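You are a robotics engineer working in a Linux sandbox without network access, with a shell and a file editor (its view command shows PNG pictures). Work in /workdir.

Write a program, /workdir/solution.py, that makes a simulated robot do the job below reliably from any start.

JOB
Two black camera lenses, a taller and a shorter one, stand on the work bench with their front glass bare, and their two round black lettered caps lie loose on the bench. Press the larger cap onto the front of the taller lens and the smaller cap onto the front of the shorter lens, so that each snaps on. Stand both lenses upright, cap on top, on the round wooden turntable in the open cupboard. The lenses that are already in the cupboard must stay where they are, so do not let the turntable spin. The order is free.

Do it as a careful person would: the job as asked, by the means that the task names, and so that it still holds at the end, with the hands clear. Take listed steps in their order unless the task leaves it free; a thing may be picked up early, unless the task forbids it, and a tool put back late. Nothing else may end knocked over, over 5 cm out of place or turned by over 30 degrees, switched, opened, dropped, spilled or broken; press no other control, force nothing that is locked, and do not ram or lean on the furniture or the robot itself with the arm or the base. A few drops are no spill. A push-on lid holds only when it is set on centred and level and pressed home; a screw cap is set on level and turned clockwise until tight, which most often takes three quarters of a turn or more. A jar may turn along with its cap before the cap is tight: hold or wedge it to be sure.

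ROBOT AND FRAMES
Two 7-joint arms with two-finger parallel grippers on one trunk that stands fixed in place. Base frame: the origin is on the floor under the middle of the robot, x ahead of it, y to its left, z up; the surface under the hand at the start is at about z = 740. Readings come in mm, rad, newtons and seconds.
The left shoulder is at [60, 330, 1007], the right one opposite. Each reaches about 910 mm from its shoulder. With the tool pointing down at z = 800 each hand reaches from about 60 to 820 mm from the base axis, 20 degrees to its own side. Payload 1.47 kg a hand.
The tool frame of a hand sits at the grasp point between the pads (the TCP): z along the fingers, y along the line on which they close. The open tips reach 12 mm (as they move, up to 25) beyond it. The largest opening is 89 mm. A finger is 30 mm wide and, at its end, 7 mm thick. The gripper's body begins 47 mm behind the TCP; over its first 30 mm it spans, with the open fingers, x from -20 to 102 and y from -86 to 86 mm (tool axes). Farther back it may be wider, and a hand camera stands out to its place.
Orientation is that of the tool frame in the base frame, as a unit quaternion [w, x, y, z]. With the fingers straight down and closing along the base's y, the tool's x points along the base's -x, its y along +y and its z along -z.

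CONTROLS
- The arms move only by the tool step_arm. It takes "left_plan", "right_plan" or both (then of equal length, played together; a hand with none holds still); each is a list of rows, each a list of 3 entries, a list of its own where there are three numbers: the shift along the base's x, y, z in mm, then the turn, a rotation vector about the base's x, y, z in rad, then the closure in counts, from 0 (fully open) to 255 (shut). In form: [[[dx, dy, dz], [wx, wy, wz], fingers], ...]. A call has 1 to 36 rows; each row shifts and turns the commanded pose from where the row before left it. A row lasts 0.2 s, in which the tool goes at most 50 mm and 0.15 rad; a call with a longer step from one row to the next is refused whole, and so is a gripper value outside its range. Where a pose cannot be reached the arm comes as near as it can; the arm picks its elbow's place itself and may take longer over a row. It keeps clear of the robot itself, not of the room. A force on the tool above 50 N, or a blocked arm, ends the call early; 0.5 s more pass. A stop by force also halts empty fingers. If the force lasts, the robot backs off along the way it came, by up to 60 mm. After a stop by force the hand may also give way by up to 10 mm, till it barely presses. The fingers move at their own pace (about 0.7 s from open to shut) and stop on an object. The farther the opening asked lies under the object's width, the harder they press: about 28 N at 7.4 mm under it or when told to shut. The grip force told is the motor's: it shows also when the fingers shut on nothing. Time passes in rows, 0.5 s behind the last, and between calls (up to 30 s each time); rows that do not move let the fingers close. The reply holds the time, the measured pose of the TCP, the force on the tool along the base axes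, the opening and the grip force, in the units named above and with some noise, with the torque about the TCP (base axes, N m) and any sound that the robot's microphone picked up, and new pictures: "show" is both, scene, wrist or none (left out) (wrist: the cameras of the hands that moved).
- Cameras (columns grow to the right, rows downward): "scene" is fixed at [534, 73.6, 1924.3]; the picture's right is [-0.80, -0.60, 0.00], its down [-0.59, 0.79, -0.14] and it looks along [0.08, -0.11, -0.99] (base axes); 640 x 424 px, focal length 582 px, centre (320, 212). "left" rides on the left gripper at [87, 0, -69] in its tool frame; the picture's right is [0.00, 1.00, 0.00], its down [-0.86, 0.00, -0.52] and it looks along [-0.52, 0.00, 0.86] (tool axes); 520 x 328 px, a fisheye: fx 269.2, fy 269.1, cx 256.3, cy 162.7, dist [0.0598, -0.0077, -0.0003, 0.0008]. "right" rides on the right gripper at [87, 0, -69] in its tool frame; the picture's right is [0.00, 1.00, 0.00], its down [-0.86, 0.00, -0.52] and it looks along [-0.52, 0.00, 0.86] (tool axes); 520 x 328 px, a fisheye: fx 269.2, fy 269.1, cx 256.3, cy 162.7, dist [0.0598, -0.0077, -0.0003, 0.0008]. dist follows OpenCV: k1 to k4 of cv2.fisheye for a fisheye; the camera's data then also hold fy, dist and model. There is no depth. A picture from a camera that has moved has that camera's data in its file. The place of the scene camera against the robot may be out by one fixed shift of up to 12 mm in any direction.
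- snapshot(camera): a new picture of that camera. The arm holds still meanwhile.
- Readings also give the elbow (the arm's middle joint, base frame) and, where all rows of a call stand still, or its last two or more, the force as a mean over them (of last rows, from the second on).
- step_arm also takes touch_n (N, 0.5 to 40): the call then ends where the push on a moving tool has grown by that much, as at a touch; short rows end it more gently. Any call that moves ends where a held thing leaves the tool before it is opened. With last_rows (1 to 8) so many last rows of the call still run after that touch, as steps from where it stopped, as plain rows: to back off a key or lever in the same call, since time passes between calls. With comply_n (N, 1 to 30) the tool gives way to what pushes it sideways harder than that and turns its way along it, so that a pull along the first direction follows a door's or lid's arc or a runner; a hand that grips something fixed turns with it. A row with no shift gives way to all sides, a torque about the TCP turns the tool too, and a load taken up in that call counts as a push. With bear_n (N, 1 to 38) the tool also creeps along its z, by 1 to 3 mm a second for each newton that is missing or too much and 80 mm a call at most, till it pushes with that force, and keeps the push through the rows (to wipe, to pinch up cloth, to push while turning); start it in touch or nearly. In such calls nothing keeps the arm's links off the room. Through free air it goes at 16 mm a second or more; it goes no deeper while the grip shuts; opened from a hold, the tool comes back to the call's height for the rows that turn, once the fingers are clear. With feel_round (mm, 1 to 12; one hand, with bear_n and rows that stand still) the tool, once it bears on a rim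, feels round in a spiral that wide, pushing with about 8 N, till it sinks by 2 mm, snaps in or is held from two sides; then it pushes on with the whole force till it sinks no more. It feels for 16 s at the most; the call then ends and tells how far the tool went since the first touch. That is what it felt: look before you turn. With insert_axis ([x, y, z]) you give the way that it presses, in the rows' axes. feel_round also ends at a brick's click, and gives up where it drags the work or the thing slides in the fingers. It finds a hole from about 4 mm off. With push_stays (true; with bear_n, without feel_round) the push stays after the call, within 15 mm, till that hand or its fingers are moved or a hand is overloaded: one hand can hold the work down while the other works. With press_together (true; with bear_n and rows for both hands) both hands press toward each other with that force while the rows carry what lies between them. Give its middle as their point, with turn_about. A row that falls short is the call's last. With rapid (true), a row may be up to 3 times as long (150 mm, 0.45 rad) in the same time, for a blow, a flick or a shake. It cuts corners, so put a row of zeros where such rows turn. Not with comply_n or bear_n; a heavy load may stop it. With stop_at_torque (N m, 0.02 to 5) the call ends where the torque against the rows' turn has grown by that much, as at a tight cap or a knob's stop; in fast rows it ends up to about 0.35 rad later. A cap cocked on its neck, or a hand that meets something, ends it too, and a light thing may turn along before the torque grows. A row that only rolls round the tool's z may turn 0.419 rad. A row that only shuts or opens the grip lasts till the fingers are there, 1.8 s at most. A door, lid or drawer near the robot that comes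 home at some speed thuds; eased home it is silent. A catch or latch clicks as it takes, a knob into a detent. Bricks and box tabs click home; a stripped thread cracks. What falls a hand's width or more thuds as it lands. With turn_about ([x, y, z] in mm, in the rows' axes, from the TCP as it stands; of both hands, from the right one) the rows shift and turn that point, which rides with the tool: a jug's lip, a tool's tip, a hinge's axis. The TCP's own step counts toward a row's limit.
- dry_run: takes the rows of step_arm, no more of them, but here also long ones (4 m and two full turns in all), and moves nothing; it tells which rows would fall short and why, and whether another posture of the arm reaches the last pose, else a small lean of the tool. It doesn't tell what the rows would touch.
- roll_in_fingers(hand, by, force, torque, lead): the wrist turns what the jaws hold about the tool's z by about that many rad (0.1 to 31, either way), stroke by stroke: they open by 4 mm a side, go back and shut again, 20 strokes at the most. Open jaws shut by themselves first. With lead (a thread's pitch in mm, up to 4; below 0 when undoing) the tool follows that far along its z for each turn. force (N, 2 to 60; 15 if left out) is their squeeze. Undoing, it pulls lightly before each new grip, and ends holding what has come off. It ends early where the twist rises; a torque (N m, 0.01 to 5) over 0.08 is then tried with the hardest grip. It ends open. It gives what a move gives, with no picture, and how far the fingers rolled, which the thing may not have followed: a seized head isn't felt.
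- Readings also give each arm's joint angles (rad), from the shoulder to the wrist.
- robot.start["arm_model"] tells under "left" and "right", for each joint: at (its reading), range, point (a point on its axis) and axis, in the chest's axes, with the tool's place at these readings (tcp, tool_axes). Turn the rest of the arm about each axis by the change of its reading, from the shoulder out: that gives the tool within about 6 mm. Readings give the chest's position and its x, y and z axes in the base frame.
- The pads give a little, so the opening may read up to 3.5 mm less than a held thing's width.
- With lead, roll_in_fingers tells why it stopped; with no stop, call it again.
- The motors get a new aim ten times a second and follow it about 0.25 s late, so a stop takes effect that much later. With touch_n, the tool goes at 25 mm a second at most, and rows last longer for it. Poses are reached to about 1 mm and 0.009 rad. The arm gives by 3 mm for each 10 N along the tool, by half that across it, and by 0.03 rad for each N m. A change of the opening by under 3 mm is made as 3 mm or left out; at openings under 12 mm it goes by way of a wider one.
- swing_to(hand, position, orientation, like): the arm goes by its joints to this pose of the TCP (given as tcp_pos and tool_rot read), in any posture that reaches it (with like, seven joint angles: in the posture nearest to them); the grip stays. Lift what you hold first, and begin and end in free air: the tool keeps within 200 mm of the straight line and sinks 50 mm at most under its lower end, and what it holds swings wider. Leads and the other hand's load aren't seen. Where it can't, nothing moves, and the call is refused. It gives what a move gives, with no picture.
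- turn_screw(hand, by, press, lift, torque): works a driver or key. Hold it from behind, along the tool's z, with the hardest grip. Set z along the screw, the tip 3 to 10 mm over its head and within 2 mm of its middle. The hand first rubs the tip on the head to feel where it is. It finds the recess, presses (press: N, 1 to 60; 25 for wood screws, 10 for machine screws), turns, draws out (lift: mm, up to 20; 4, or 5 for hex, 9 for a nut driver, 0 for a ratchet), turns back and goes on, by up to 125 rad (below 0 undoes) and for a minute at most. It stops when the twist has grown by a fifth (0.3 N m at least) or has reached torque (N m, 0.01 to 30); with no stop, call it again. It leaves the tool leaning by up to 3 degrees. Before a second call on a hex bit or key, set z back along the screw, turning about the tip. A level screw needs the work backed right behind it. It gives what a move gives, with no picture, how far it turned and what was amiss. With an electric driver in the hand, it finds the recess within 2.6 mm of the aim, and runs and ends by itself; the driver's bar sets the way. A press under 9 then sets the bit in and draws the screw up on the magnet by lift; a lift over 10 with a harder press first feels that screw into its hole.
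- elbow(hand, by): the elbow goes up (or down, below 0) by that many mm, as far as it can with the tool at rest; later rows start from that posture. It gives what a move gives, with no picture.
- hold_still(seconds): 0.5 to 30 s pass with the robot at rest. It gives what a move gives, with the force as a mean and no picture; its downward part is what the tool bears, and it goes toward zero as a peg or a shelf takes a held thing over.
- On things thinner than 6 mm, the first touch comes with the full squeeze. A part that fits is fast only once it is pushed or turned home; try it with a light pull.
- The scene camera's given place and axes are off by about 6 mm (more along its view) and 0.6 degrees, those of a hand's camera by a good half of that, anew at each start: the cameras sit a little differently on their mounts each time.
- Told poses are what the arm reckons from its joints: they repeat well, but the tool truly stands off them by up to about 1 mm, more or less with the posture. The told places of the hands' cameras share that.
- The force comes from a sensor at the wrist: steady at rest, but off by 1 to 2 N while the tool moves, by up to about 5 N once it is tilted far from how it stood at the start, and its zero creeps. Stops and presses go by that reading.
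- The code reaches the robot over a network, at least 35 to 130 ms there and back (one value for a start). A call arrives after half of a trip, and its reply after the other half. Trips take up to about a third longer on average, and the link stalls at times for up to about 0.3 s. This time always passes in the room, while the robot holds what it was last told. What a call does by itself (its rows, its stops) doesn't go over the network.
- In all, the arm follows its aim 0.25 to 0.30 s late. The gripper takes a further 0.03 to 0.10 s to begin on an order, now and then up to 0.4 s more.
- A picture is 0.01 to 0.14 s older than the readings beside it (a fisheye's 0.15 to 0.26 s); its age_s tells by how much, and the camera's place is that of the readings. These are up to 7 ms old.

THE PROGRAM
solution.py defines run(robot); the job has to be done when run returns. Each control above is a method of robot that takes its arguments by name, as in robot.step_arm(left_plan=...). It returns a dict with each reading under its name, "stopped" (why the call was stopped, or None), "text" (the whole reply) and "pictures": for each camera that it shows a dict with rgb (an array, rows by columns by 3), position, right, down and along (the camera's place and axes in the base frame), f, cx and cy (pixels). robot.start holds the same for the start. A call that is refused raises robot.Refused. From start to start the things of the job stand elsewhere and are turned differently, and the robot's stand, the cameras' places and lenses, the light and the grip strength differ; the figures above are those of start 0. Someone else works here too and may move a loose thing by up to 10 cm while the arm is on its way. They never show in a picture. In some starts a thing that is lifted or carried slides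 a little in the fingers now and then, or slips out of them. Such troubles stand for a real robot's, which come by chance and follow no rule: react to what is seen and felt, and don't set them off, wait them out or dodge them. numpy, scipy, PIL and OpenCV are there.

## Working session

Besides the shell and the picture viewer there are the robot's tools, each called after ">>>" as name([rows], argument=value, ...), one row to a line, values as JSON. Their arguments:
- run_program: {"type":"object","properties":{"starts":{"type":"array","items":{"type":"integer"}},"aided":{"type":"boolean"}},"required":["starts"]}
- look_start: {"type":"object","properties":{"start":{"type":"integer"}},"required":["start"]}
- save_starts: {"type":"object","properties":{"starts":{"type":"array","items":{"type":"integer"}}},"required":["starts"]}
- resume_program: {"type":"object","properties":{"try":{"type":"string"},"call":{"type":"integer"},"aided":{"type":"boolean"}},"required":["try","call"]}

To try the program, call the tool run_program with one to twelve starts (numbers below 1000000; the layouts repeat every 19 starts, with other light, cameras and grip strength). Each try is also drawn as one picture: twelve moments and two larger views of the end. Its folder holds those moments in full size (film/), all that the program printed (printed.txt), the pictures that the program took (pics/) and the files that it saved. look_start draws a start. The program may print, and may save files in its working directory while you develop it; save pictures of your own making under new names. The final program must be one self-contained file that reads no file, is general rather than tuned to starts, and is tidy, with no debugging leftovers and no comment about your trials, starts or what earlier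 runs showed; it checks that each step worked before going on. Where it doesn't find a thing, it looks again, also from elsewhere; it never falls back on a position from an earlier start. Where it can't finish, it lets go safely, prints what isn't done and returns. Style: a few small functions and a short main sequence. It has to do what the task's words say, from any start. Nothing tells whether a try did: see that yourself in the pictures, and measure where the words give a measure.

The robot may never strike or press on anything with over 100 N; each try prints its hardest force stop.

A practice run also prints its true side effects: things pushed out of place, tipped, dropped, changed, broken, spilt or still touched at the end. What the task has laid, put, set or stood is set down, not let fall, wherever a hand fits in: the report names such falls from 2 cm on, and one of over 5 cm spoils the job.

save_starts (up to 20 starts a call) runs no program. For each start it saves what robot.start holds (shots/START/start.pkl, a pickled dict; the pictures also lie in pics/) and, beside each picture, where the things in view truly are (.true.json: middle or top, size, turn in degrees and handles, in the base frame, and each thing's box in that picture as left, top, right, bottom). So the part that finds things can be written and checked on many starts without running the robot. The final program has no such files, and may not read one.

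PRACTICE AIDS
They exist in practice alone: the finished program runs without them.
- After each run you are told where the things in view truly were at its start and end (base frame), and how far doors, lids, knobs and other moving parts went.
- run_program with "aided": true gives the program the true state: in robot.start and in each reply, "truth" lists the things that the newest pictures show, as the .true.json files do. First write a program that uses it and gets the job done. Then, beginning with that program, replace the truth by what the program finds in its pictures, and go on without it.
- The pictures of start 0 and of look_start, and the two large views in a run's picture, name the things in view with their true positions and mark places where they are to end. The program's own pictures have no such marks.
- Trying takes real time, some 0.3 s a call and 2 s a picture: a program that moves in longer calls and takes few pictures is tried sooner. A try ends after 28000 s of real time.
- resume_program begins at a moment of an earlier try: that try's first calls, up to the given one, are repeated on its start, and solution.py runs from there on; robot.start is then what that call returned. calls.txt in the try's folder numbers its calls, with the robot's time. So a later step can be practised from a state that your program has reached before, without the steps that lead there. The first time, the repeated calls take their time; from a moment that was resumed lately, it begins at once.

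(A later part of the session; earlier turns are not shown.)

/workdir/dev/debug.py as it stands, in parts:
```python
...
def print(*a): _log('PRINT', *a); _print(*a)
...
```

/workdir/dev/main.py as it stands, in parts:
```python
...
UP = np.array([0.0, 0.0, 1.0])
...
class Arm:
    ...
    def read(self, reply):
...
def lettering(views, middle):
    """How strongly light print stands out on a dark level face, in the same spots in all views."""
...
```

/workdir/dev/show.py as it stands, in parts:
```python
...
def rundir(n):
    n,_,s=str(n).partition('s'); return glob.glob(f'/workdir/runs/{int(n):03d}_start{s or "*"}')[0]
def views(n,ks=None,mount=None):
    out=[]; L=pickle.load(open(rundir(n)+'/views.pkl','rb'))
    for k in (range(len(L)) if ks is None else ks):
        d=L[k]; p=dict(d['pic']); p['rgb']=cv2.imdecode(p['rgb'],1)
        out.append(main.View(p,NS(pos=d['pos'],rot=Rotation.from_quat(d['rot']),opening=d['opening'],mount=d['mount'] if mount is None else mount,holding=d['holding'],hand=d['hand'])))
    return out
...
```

```bash
cd /workdir && grep 'fit taller\|T wide' runs/014_start12/log.txt | head -8; echo; grep -B3 -A3 'PRINT cal' runs/014_start2/log.txt | cut -c1-120; grep ' T ultra-wide lens \[' runs/014_start2/log.txt | head -3; echo; awk '/== pick_cap  smaller/{f=1} f' runs/014_start14/log.txt | cut -c1-130 | head -36; grep ' T ultra-wide lens front' runs/014_start14/log.txt
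```

```text
    T wide-angle lens [530.0, 70.0, 792.0] 0
    T wide-angle lens front cap [381.0, 30.0, 744.0] 0
    fit taller lens [2, 3, 4] [527.6  74.4 740. ] d [-0.4  0.4  0. ] match 0.89  
    fit taller lens [5] [525.1  64.1 740. ] d [ -2.5 -10.3   0. ] match 0.62  
    fit taller lens [6] [520.9  64.1 740. ] d [-4.2 -0.   0. ] match 0.31  
    fit taller lens [7, 8, 9] [527.7  74.5 740. ] d [-0.3  0.5  0. ] match 0.90  
    fit taller lens [10] [525.   63.9 740. ] d [ -2.7 -10.6   0. ] match 0.57  
    fit taller lens [11] [519.9  65.  740. ] d [-5.1  1.1  0. ] match 0.29  

#17 33.5 step_ l [530.1 -20.2 905.2] F [0.1, 0.0, 0.0] M [0.0, 0.01, 0.0] op 88.8 0.1 q [0.35, 0.46, 0.36, 1.63, -0.18, 
#18 look 6
    fit shorter lens [6] [526.7 -18.3 740. ] d [-2.8  2.3  0. ] match 0.45  
PRINT calibrate: the shorter lens is not where it was seen
== let_go 
#19 34.9 step_ l [530.1 -20.3 905.4] F [0.0, 0.0, 0.1] M [0.0, 0.0, 0.0] op 88.8 0.1 q [0.35, 0.46, 0.36, 1.63, -0.18, 1
== calibrate 
    T ultra-wide lens [530.0, -20.0, 771.0] 0
    T ultra-wide lens [531.0, -21.0, 771.0] 0
    T ultra-wide lens [530.0, -21.0, 771.0] 0

== pick_cap  smaller cap
== reach_down  smaller cap 
    roll 15 room 27
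#99 174.7 step_ r [ 612.4 -150.5  905.7] F [-0.1, 0.0, 0.4] M [0.02, -0.01, 0.0] op 88.8 0.0 q [0.35, 0.42, -0.04, 1.66, 0.02, 1.0
#100 look 27
    fit smaller cap [27] [ 612.7 -150.2  740. ] d [0.2 0.5 0. ] match 0.97  
#101 180.9 step_ r [ 613.1 -149.7  775.1] F [0.1, 0.0, 0.2] M [0.01, 0.01, 0.0] op 88.8 0.1 q [0.34, 0.62, -0.03, 1.76, 0.03, 0.77
#102 182.7 step_ r [ 612.7 -149.9  756.9] F [0.1, 0.0, 0.3] M [0.01, 0.0, 0.01] op 88.8 0.0 q [0.34, 0.65, -0.03, 1.76, 0.03, 0.73
#103 184.4 step_ r [ 612.8 -149.9  752.4] F [-0.1, 0.2, 0.6] M [-0.01, -0.01, 0.0] op 88.8 0.1 q [0.34, 0.66, -0.03, 1.76, 0.03, 0
    >> touch
#104 185.9 step_ r [ 612.5 -150.4  761.1] F [-0.1, 0.1, 0.1] M [0.0, -0.01, 0.0] op 88.8 0.1 q [0.35, 0.64, -0.03, 1.76, 0.02, 0.7
== seize  smaller cap 
#105 187.5 step_ r [ 612.4 -150.4  761.1] F [-0.1, 0.2, 0.2] M [-0.02, 0.0, -0.01] op 63.9 28.3 q [0.35, 0.64, -0.03, 1.77, 0.02, 
== lay_cap  shorter lens
    roll 0 room 61
#106 189.6 step_ r [ 612.4 -150.4  897.7] F [-0.2, 0.0, 0.6] M [0.02, -0.02, 0.0] op 51.9 0.0 q [0.34, 0.43, -0.03, 1.67, 0.02, 1.
    >> stopped in row 8 (right hand): the held thing left the tool; the commanded pose is now the measured one
#107 191.6 step_ r [491.3 -91.7 904.9] F [-0.1, -0.1, 0.2] M [0.04, -0.02, 0.0] op 51.9 0.0 q [0.41, 0.14, 0.09, 2.05, -0.02, 0.95
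#108 look 28
    T ultra-wide lens front cap [631.0, -81.0, 744.0] 0
    fit shorter lens [28] [530.7 -71.  740. ] d [-0.2 -0.3  0. ] match 0.95  
    fit smaller cap [28] [498.6 -97.2 883.8] d [ 7.3 -5.5  0. ] match 0.17  ('inhand', array([ 3.7,  8.4, 21. ]))
#109 195.9 step_ r [530.6 -71.6 838.5] F [-0.2, 0.1, 0.3] M [0.01, -0.03, 0.0] op 51.9 0.0 q [0.42, 0.38, 0.09, 1.94, -0.04, 0.83,
#110 197.1 step_ r [531.  -70.6 829.1] F [-0.1, -0.1, 0.3] M [0.03, -0.01, 0.0] op 51.9 0.0 q [0.42, 0.4, 0.09, 1.94, -0.05, 0.81,
#111 198.2 step_ r [530.3 -70.6 823.2] F [-0.2, -0.1, 0.2] M [0.04, -0.03, 0.0] op 51.9 0.1 q [0.42, 0.4, 0.09, 1.95, -0.05, 0.79,
#112 200.0 step_ r [530.6 -70.5 819.5] F [-0.4, -0.1, 0.9] M [0.0, -0.02, 0.0] op 51.9 0.1 q [0.42, 0.42, 0.09, 1.94, -0.05, 0.79,
    >> touch
#113 201.4 step_ r [530.5 -70.5 819.5] F [-0.3, -0.1, 0.2] M [0.03, -0.04, 0.0] op 75.9 0.1 q [0.42, 0.42, 0.09, 1.94, -0.05, 0.79
#114 look 29
    OFF cap-lens [101. -11. -27.] 0 est-true [ 0.7 -1. ]
== press_cap  shorter lens
#115 202.9 step_ r [530.8 -71.4 838.9] F [-0.1, 0.0, -0.1] M [0.01, -0.01, 0.0] op 75.9 0.1 q [0.42, 0.38, 0.09, 1.94, -0.04, 0.83
#116 204.8 step_ r [530.8 -71.4 838.8] F [0.0, 0.0, 0.0] M [0.0, 0.0, 0.0] op 0.0 20.0 q [0.42, 0.38, 0.09, 1.94, -0.04, 0.83, 0.0
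#117 206.0 step_ r [531.  -71.2 833.1] F [0.0, 0.0, 0.1] M [0.02, 0.01, 0.0] op 0.0 20.1 q [0.42, 0.39, 0.09, 1.94, -0.05, 0.81, 0
#118 208.4 step_ r [531.1 -71.1 824.5] F [-0.2, 0.0, 0.1] M [0.01, -0.03, 0.0] op 0.0 19.8 q [0.42, 0.4, 0.09, 1.95, -0.05, 0.79, 
PRINT cap_lens: the smaller cap is not felt on the lens
    T ultra-wide lens front cap [612.0, -150.0, 744.0] 0
    T ultra-wide lens front cap [631.0, -81.0, 744.0] 0
    T ultra-wide lens front cap [491.0, -93.0, 888.0] 0
    T ultra-wide lens front cap [530.0, -71.0, 800.0] 0
    T ultra-wide lens front cap [530.0, -71.0, 799.0] 0
    T ultra-wide lens front cap [531.0, -71.0, 920.0] 0
    T ultra-wide lens front cap [698.0, -64.0, 1063.0] 0
    T ultra-wide lens front cap [875.0, -64.0, 1042.0] 0
```

```bash
cd /workdir && for s in 0 2 3 6 7 8 11 13 14 16 18; do echo "-- $s"; grep inhand runs/014_start$s/log.txt | sed 's/ *fit //; s/\[[ 0-9.-]*\] d/d/; s/(.inhand., array(//' ; done | cut -c1-100; awk '/== pick_cap/{f=1} f' runs/014_start11/log.txt | cut -c1-120 | sed -n 9,22p; python3 dev/show.py 3 0.8 14s12:5,6 14s2:6 14s11:13,14 14s0:12
```

```text
-- 0
larger cap [12] d [ 0.3 -0.2  0.8] match 0.69  [ 0.4,  0.1, 17.8]))
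smaller cap [18] d [ 0.3 -0.3  0.5] match 0.83  [ 0.3,  0.1, 21.3]))
taller lens [26] d [ 0.4 -0.5 -0.3] match 0.63  [-59. ,   0.3,  28.5]))
taller lens [27] d [ 3.4 -2.6 -1.8] match 0.41  [-59.1,   1.6,  32.5]))
shorter lens [33] d [-0.7  0.9  1.7] match 0.68  [-35.9,  -0.4,  21.1]))
shorter lens [34] d [ 1.   0.1 -0.3] match 0.50  [-36.8,  -0.4,  24.1]))
-- 2
larger cap [17] d [-0.2  0.8  0.1] match 0.78  [-0.5, -0.7, 17.9]))
smaller cap [23] d [-0.3  1.5  0.1] match 0.80  [-1.1, -1.1, 20.7]))
taller lens [31] d [ 0.1  1.3 -0.5] match 0.57  [-59.5,  -1.5,  27.8]))
taller lens [32] d [ 0.6  1.8 -1.1] match 0.52  [-60.1,  -1.6,  28.2]))
shorter lens [38] d [-0.1  0.5 -1.1] match 0.75  [-38.1,  -0.3,  23.1]))
shorter lens [39] d [0.2 0.9 0.6] match 0.67  [-36.6,  -1. ,  22.4]))
-- 3
larger cap [13] d [ 0.1  0.5 -0.2] match 0.71  [-0.1, -0.4, 18.9]))
smaller cap [28] d [-0.6  0.3  0.1] match 0.78  [-0.4, -0.5, 21.8]))
taller lens [37] d [-1.5  1.1  1.2] match 0.67  [-58.2,  -0.4,  25.9]))
taller lens [38] d [-0.4  0.1 -0.2] match 0.53  [-59.3,   0.1,  27.2]))
shorter lens [44] d [ 0.9 -0.  -0.3] match 0.72  [-37.4,  -0.5,  24. ]))
shorter lens [45] d [0.9 0.2 1.3] match 0.54  [-35.8,  -0.6,  23.6]))
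-- 6
larger cap [12] d [ 2.6  0.6 -0.1] match 0.77  [ 2. , -1.7, 18.4]))
smaller cap [18] d [1.4 0.5 0.6] match 0.70  [ 0.9, -1.1, 20.5]))
taller lens [27] d [0.6 1.9 0.9] match 0.73  [-58.3,  -2. ,  27.2]))
taller lens [28] d [ 0.9  0.4 -4.6] match 0.62  [-63.3,  -0.7,  29.8]))
shorter lens [34] d [ 1.2  0.3 -1.1] match 0.77  [-37.6,  -0.9,  24.5]))
shorter lens [35] d [1.6 0.3 1.1] match 0.60  [-35.6,  -1.2,  23.6]))
-- 7
larger cap [13] d [-0.2  0.7 -2. ] match 0.72  [-0.3, -0.7, 20.6]))
smaller cap [19] d [ 1.5 -0.6 -0. ] match 0.73  [ 1.6, -0.4, 20.9]))
taller lens [28] d [ 1.3  0.  -0.9] match 0.74  [-60. ,  -0.3,  29.9]))
taller lens [29] d [ 1.9  0.5 -0.5] match 0.59  [-59.8,  -0.8,  29.5]))
shorter lens [35] d [ 0.1  0.3 -0.3] match 0.69  [-37.6,  -0.4,  23.1]))
shorter lens [36] d [ 0.4 -0.2 -0.6] match 0.66  [-37.5,  -0.2,  23.9]))
-- 8
larger cap [12] d [ 0.9 -0.4  0.8] match 0.79  [ 1. ,  0.1, 17.4]))
smaller cap [18] d [ 0.8 -0.3 -0.7] match 0.84  [ 0.5, -0.5, 21.9]))
taller lens [26] d [-1.2 -0.2  0.7] match 0.71  [-58.8,   0.4,  26.1]))
taller lens [27] d [-1.7 -0.4  1.3] match 0.57  [-57.9,   0.8,  26.2]))
shorter lens [33] d [ 0.6 -0.  -0.2] match 0.76  [-37.1,  -0.2,  23.7]))
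shorter lens [34] d [ 0.6 -0.   1.5] match 0.51  [-35.6,  -0.1,  22.9]))
-- 11
larger cap [13] d [-0.2 -3.  -0.3] match 0.19  [ 1. ,  2.9, 18.7]))
-- 13
larger cap [13] d [ 1.2 -0.6 -0.4] match 0.74  [ 1.3,  0.2, 19.3]))
smaller cap [19] d [-0.4 -1.1 -0.2] match 0.74  [ 0.5,  1.1, 21.5]))
taller lens [28] d [ 1.  -1.4 -0.7] match 0.80  [-58.5,   0.8,  29.3]))
taller lens [29] d [ 1.  -1.2 -0.2] match 0.53  [-58.2,   0.7,  28.8]))
shorter lens [35] d [ 0.6 -1.6 -0.9] match 0.79  [-37.3,   0.6,  24.7]))
shorter lens [36] d [ 0.6 -1.6 -0.7] match 0.72  [-37.2,   1.4,  24.6]))
-- 14
larger cap [13] d [ 1.2 -1.9  2.2] match 0.68  [ 2. ,  1.3, 15.7]))
smaller cap [28] d [ 7.3 -5.5  0. ] match 0.17  [ 3.7,  8.4, 21. ]))
smaller cap [34] d [ 0.3 -0.3 -0.5] match 0.80  [ 0.2,  0.5, 21.4]))
taller lens [42] d [ 0.4 -0.8 -4.5] match 0.75  [-62.6,   0.4,  30.4]))
taller lens [43] d [ 0.3 -0.2 -5. ] match 0.56  [-63.5,  -0. ,  29.6]))
shorter lens [49] d [ 0.5 -0.5 -1.1] match 0.88  [-37.2,   0.1,  23.7]))
shorter lens [50] d [ 0.4 -1.  -1. ] match 0.76  [-36.8,   0.6,  24.1]))
-- 16
larger cap [13] d [ 0.7  0.2 -1.8] match 0.70  [ 0.6, -0.3, 20.1]))
smaller cap [19] d [ 0.6 -0.4 -0.2] match 0.75  [ 0.7, -0. , 21.7]))
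taller lens [28] d [ 0.7 -0.7 -0.7] match 0.73  [-58.5,   0.4,  28.6]))
taller lens [29] d [ 0.5 -0.3 -0.8] match 0.51  [-58.8,   0.1,  28.4]))
shorter lens [35] d [ 0.7 -0.4 -0.5] match 0.74  [-36.9,  -0.1,  24. ]))
shorter lens [36] d [ 0.9 -0.9  1.1] match 0.50  [-35.2,   0.6,  23.7]))
-- 18
larger cap [12] d [ 0.3 -1.7  4.2] match 0.57  [ 1. ,  1.6, 14.3]))
smaller cap [18] d [ 0.3 -0.7  0.7] match 0.69  [ 0.7,  0.4, 20.4]))
taller lens [27] d [-1.1 -1.3  1. ] match 0.73  [-58.3,   1.5,  26.5]))
taller lens [28] d [-0.9 -1.8  0.3] match 0.61  [-58.6,   1.7,  27.6]))
shorter lens [34] d [-0.6 -0.7 -0.8] match 0.76  [-38.3,   0.7,  23.4]))
shorter lens [35] d [-0.8 -0.8  1.1] match 0.62  [-36.5,   1.2,  22.7]))
#45 87.0 step_ l [605.1  79.6 752.3] F [-0.2, 0.1, 0.1] M [0.03, 0.0, 0.0] op 88.8 0.1 q [0.43, 0.71, 0.0, 1.67, -0.0, 0
    >> touch
#46 88.2 step_ l [604.2  80.9 757.7] F [0.3, -0.2, -0.4] M [0.03, 0.04, 0.0] op 88.8 0.1 q [0.42, 0.7, 0.01, 1.68, -0.0,
== seize  larger cap 
#47 89.6 step_ l [604.2  80.8 758.4] F [0.3, -0.1, 0.5] M [0.08, -0.03, -0.01] op 73.6 27.1 q [0.42, 0.7, 0.01, 1.67, 0.
== lay_cap  taller lens
    roll 0 room 93
#48 91.2 step_ l [604.6  80.2 836.7] F [0.0, 0.0, -0.4] M [-0.01, 0.0, 0.0] op 62.8 0.0 q [0.43, 0.57, 0.0, 1.64, -0.0, 
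    >> stopped in row 5 (left hand): the held thing left the tool; the commanded pose is now the measured one
#49 93.8 step_ l [448.1 176.2 929.2] F [0.0, 0.3, -0.2] M [-0.04, -0.01, -0.01] op 62.8 0.1 q [0.35, -0.13, 0.03, 2.29, 
#50 look 13
    fit taller lens [13] [497.3 165.4 740. ] d [7.4 5.1 0. ] match 0.96  
    fit larger cap [13] [447.9 173.2 910.5] d [-0.2 -3.  -0.3] match 0.19  ('inhand', array([ 1. ,  2.9, 18.7]))
#51 97.7 step_ l [497.2 165.5 878.7] F [0.1, 0.1, -0.3] M [-0.02, 0.01, 0.0] op 62.8 0.1 q [0.34, 0.1, 0.02, 2.19, 0.0, 
```

View /workdir/pics/m.png

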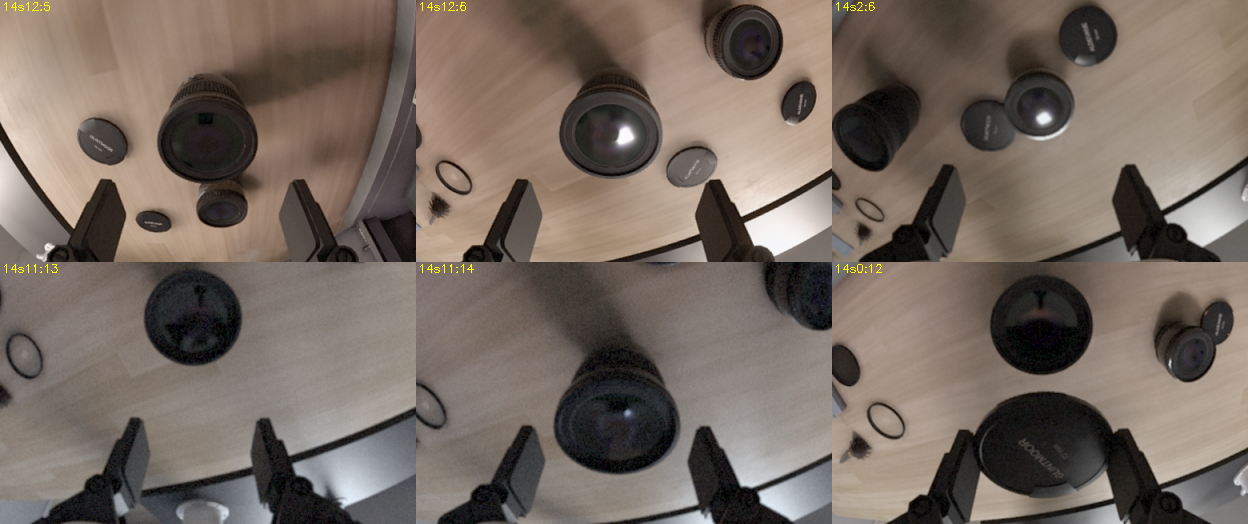

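```bash
cd /workdir && awk '/== shelve  taller/{f=1} f' runs/014_start6/log.txt | awk '/look 27/{f=1} f' | cut -c1-120 | head -22; echo; awk '/== seize  taller/{f=1} f' runs/014_start11/log.txt | cut -c1-120 | head -12;  echo; awk '/== press_cap/{f=1} f' runs/014_start2/log.txt | cut -c1-120 | head -22; for s in 0 2 3 6 7 8 13 14 16 18; do grep -B1 'heard: snap' runs/014_start$s/log.txt | grep -o 'F \[[^]]*\]' | tr '\n' ' '; done; grep -h heard runs/01[34]*/log.txt | sort | uniq -c
```

```text
#132 look 27
    T wide-angle lens [507.0, 127.0, 912.0] 0
    T wide-angle lens front cap [507.0, 127.0, 961.0] 0
    fit taller lens [27] [507.6 128.4 860.4] d [0.6 1.9 0.9] match 0.73  ('inhand', array([-58.3,  -2. ,  27.2]))
#133 219.5 step_ l [ 691.3   85.8 1056.7] F [3.5, 0.0, -6.3] M [-0.13, -0.15, -0.17] op 71.5 27.8 q [-0.01, 0.32, 0.48, 
#134 look 28
    T wide-angle lens [696.0, 84.0, 1040.0] 2
    T wide-angle lens front cap [697.0, 84.0, 1089.0] 2
    fit taller lens [28] [697.8  84.  987.1] d [ 0.9  0.4 -4.6] match 0.62  ('inhand', array([-63.3,  -0.7,  29.8]))
#135 226.4 step_ l [ 843.9   85.2 1056.4] F [3.2, 0.2, -6.5] M [-0.12, -0.2, -0.15] op 71.5 28.4 q [0.29, 0.73, 0.11, 1.
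#136 229.6 step_ l [ 903.9   85.8 1056.9] F [3.5, 0.4, -6.0] M [-0.11, -0.11, -0.17] op 71.5 27.6 q [0.4, 1.01, -0.15, 0
#137 231.5 step_ l [ 904.3   85.4 1054.7] F [3.4, 0.2, -4.9] M [-0.11, -0.19, -0.14] op 71.5 28.3 q [0.4, 1.01, -0.15, 0
    >> touch
#138 232.9 step_ l [ 903.9   85.9 1055.4] F [2.9, 0.2, -0.7] M [-0.08, -0.14, -0.12] op 83.3 0.0 q [0.4, 1.01, -0.15, 0.
#139 235.2 step_ l [ 870.1   94.9 1054.5] F [3.7, 0.2, -2.4] M [-0.1, -0.15, -0.16] op 83.3 0.0 q [0.32, 0.83, 0.06, 1.2
#140 238.4 step_ l [ 691.3   85.1 1057.1] F [3.4, 0.0, -2.2] M [-0.12, -0.14, -0.15] op 83.3 0.1 q [-0.06, 0.33, 0.56, 2
#141 look 29
    T wide-angle lens [903.0, 86.0, 1035.0] 0
    T wide-angle lens front cap [903.0, 86.0, 1084.0] 0
    fit taller lens [29] [902.4  85.3 983. ] d [-7.2  1.5  0. ] match 0.57  
#142 239.8 step_ l [ 601.    89.4 1073. ] F [3.3, -0.2, -2.6] M [-0.15, -0.19, -0.15] op 83.3 0.1 q [-0.31, 0.01, 0.73, 
== shelve  shorter lens

== seize  taller lens 
#34 61.1 step_ l [529.8 119.9 833.8] F [0.1, -0.4, 0.0] M [0.07, 0.03, 0.0] op 76.8 27.9 q [0.4, 0.32, 0.02, 2.04, -0.01
== set_down  
#35 63.3 step_ l [529.3 119.9 958.8] F [-0.2, -0.3, -3.9] M [0.04, -0.03, 0.0] op 76.8 28.0 q [0.4, 0.16, 0.02, 1.87, -0
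    roll 0 room 79
#36 64.5 step_ l [490.3 160.8 958.9] F [0.0, -0.3, -3.1] M [0.05, 0.0, 0.0] op 76.8 27.3 q [0.37, -0.01, 0.0, 2.08, 0.0,
#37 69.9 step_ l [490.  160.5 845.1] F [0.3, -0.1, -4.0] M [0.02, 0.06, 0.0] op 76.5 28.4 q [0.36, 0.15, 0.01, 2.24, 0.0
#38 71.9 step_ l [489.8 159.9 840.8] F [0.3, -0.2, -2.6] M [-0.03, 0.04, 0.0] op 76.5 27.9 q [0.37, 0.16, 0.01, 2.25, -0
    >> touch
#39 73.3 step_ l [490.  160.  840.9] F [0.8, 0.6, -0.1] M [0.02, 0.04, 0.01] op 88.8 0.5 q [0.37, 0.16, 0.01, 2.25, -0.0
#40 74.9 step_ l [490.1 160.  904.6] F [-0.1, 0.2, -0.4] M [-0.03, -0.01, 0.0] op 88.8 0.0 q [0.36, 0.05, 0.01, 2.17, 0.
== pick_cap  larger cap

== press_cap  taller lens
#59 113.1 step_ l [626.7 130.8 880.6] F [0.1, 0.0, 0.0] M [0.0, 0.02, 0.0] op 86.4 0.1 q [0.58, 0.54, -0.3, 1.58, 0.17, 
#60 115.0 step_ l [626.7 130.7 880.6] F [0.2, 0.0, 0.0] M [-0.01, 0.01, 0.0] op 0.0 22.6 q [0.58, 0.54, -0.3, 1.58, 0.17
#61 116.3 step_ l [626.5 130.2 874.6] F [0.2, 0.1, -0.1] M [-0.03, 0.03, 0.0] op 0.0 22.8 q [0.57, 0.54, -0.29, 1.59, 0.
#62 118.5 step_ l [626.6 130.1 870.1] F [-0.1, 0.0, 0.7] M [0.01, -0.01, 0.01] op 0.0 21.8 q [0.57, 0.55, -0.29, 1.6, 0.
    >> touch
#63 119.4 step_ l [626.5 130.1 869.9] F [-0.4, 0.2, 4.3] M [0.04, 0.0, 0.01] op 0.0 22.2 q [0.57, 0.55, -0.29, 1.6, 0.18
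#64 120.3 step_ l [626.3 130.3 869.7] F [-0.4, -0.2, 7.7] M [0.06, 0.06, 0.01] op 0.0 21.8 q [0.57, 0.54, -0.29, 1.61, 0
#65 121.1 step_ l [626.4 130.1 869.3] F [-0.5, 0.1, 11.0] M [0.09, 0.07, 0.0] op 0.0 21.9 q [0.57, 0.54, -0.29, 1.61, 0.
#66 122.0 step_ l [626.  130.6 869. ] F [0.3, -0.5, 13.4] M [-0.01, -0.02, 0.01] op 0.0 22.1 q [0.57, 0.54, -0.29, 1.62,
#67 122.9 step_ l [625.6 130.4 868.6] F [-0.4, 0.7, 16.7] M [0.1, 0.23, 0.01] op 0.0 22.5 q [0.57, 0.54, -0.29, 1.62, 0.
    >> heard: snap
#68 124.3 step_ l [626.7 130.4 879.4] F [-0.2, 0.0, -0.2] M [0.0, -0.04, -0.01] op 0.0 23.2 q [0.57, 0.54, -0.29, 1.59, 
#69 125.6 step_ l [627.1 130.4 904.9] F [0.0, -0.2, -0.1] M [0.02, -0.01, 0.0] op 0.0 22.6 q [0.57, 0.51, -0.29, 1.55, 0
#70 127.5 step_ l [627.  130.2 905.1] F [0.0, -0.2, -0.1] M [0.03, 0.0, 0.01] op 88.8 0.0 q [0.57, 0.51, -0.29, 1.55, 0.
== cap_lens  shorter lens
== survey  shorter lens smaller cap
#71 130.6 step_ l [ 430.   169.6 1050.7] F [-0.1, -0.2, 0.1] M [0.02, -0.01, 0.03] op 88.8 0.1 q [0.62, -0.7, -0.19, 2.6
#72 131.7 swing l [ 429.5  170.1 1049.6] F [0.1, -0.3, 0.1] M [0.03, 0.01, 0.02] op 88.8 0.0 q [0.41, -0.69, -0.0, 2.65,
#73 132.8 step_ l [ 430.1  169.7 1050.7] F [-0.2, 0.0, 0.2] M [0.0, -0.01, 0.0] op 88.8 0.1 q [0.42, -0.7, -0.01, 2.66, 
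#74 look 19
    T wide-angle lens [629.0, 130.0, 792.0] 0
F [-1.1, 1.2, 24.8] F [-1.2, 1.1, 22.5] F [-0.4, 0.7, 16.7] F [-0.3, 0.4, 13.3] F [-1.7, 1.0, 25.1] F [-0.5, 0.7, 26.0] F [0.4, -0.4, 20.6] F [-1.6, 0.8, 21.7] F [-0.9, 1.1, 16.8] F [-0.4, 0.5, 15.3] F [-1.0, -0.3, 25.6] F [-0.9, 0.3, 22.1] F [-0.9, 0.1, 19.4] F [-1.5, 0.4, 25.4] F [0.0, -0.3, 14.9] F [-1.2, -0.6, 23.1] F [-0.8, 0.7, 20.5] F [-0.3, 0.7, 15.1] F [-1.3, 0.0, 13.7] F [1.1, -0.6, 13.3]      22     >> heard: snap
```

```bash
cd /workdir && cat > /tmp/a.py <<'E'
import sys,re; sys.path.insert(0,'dev')
from show import *
from main import *
for s in [0,2,3,6,7,8,11,13,14,16,18]:
    L=open(rundir(f'14s{s}')+'/log.txt').read().split('\n'); n=0; out={}
    for l in L:
        n+='heard: snap' in l
        m=re.match(r' +fit (taller|shorter) lens \[(\d+), (\d+), (\d+)\] \[([^\]]*)\]',l)
        if m:
            V=views(f'14s{s}',[int(m[i]) for i in (2,3,4)]); t=m[1]=='taller'
            at=np.array([float(x) for x in m[5].split()]); capped=n>=(1 if t else 2)
            out.setdefault(capped,[]).append(round(float(lettering(V,at+UP*((99 if t else 57)+6)))))
    print(s,out,[l.split('match')[1].strip() for l in L if 'lens [' in l and ' 983. ]' in l and 'fit' in l], [l.split('] [')[1][:12]+l.split('match')[1][:5] for l in L if 'fit turnt' in l])
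E
python3 /tmp/a.py; grep -h 'letter' runs/014*/log.txt | awk '{printf "%d\n",$2}' | sort -n | uniq -c | awk '{printf "%s:%s ",$2,$1}'
```

```text
0 {False: [3, 3, 2, 3, 3], True: [28, 26, 28, 29]} ['0.85', '0.43'] ['984.9   0.5  0.80', '990.3  -0.1  0.58']
2 {False: [2, 1, 2, 1, 2, 1, 2], True: [19, 19, 19, 20]} ['0.79', '0.48'] ['991.5  -3.7  0.72', '989.4  -2.1  0.55']
3 {False: [2, 2, 2, 1, 1, 2, 2], True: [17, 22, 28, 18, 23, 22]} ['0.93', '0.48'] ['999.5   0.4  0.66', '991.4  -0.8  0.54']
6 {False: [3, 2, 3, 2, 3], True: [15, 18, 22, 21]} ['0.57', '0.40'] ['1000.1   -3. 0.63', '991.5  -1.1  0.54']
7 {False: [4, 4, 3, 4, 3], True: [36, 28, 35, 30]} ['0.86', '0.48'] ['994.1  49.1  0.70', '989.1  49.1  0.53']
8 {False: [2, 2, 2, 2, 2], True: [11, 15, 11, 12]} ['0.76', '0.43'] ['996.4  57.2  0.63', '990.8  51.4  0.65']
11 {False: [3, 3, 3, 3]} [] ['998.7  -0.1  0.69']
13 {False: [2, 2, 2, 2, 2], True: [21, 22, 27, 23]} ['0.87', '0.45'] ['990.4  -1.9  0.79', '991.6  -0.9  0.57']
14 {False: [4, 2, 3, 2, 3, 6, 6, 6], True: [14, 27, 40, 37, 14, 33, 31]} ['0.77', '0.52'] ['995.8 -48.9  0.78', '991.5 -52.7  0.54']
16 {False: [3, 4, 3, 4, 3], True: [20, 16, 19, 15]} ['0.75', '0.39'] ['993.1  48.1  0.74', '988.3  48.2  0.52']
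18 {False: [3, 4, 3, 3, 3], True: [18, 18, 16, 19]} ['0.67', '0.39'] ['996.8  49.1  0.73', '989.8  50.5  0.54']
0:11 1:7 7:1 9:1 12:2 13:5 14:5 15:6 16:4 17:6 18:3 19:4 20:2 21:5 22:3 23:1 24:3 25:2 26:4 27:2 28:1 29:1 30:1 31:1 34:2 35:1 38:1 
```

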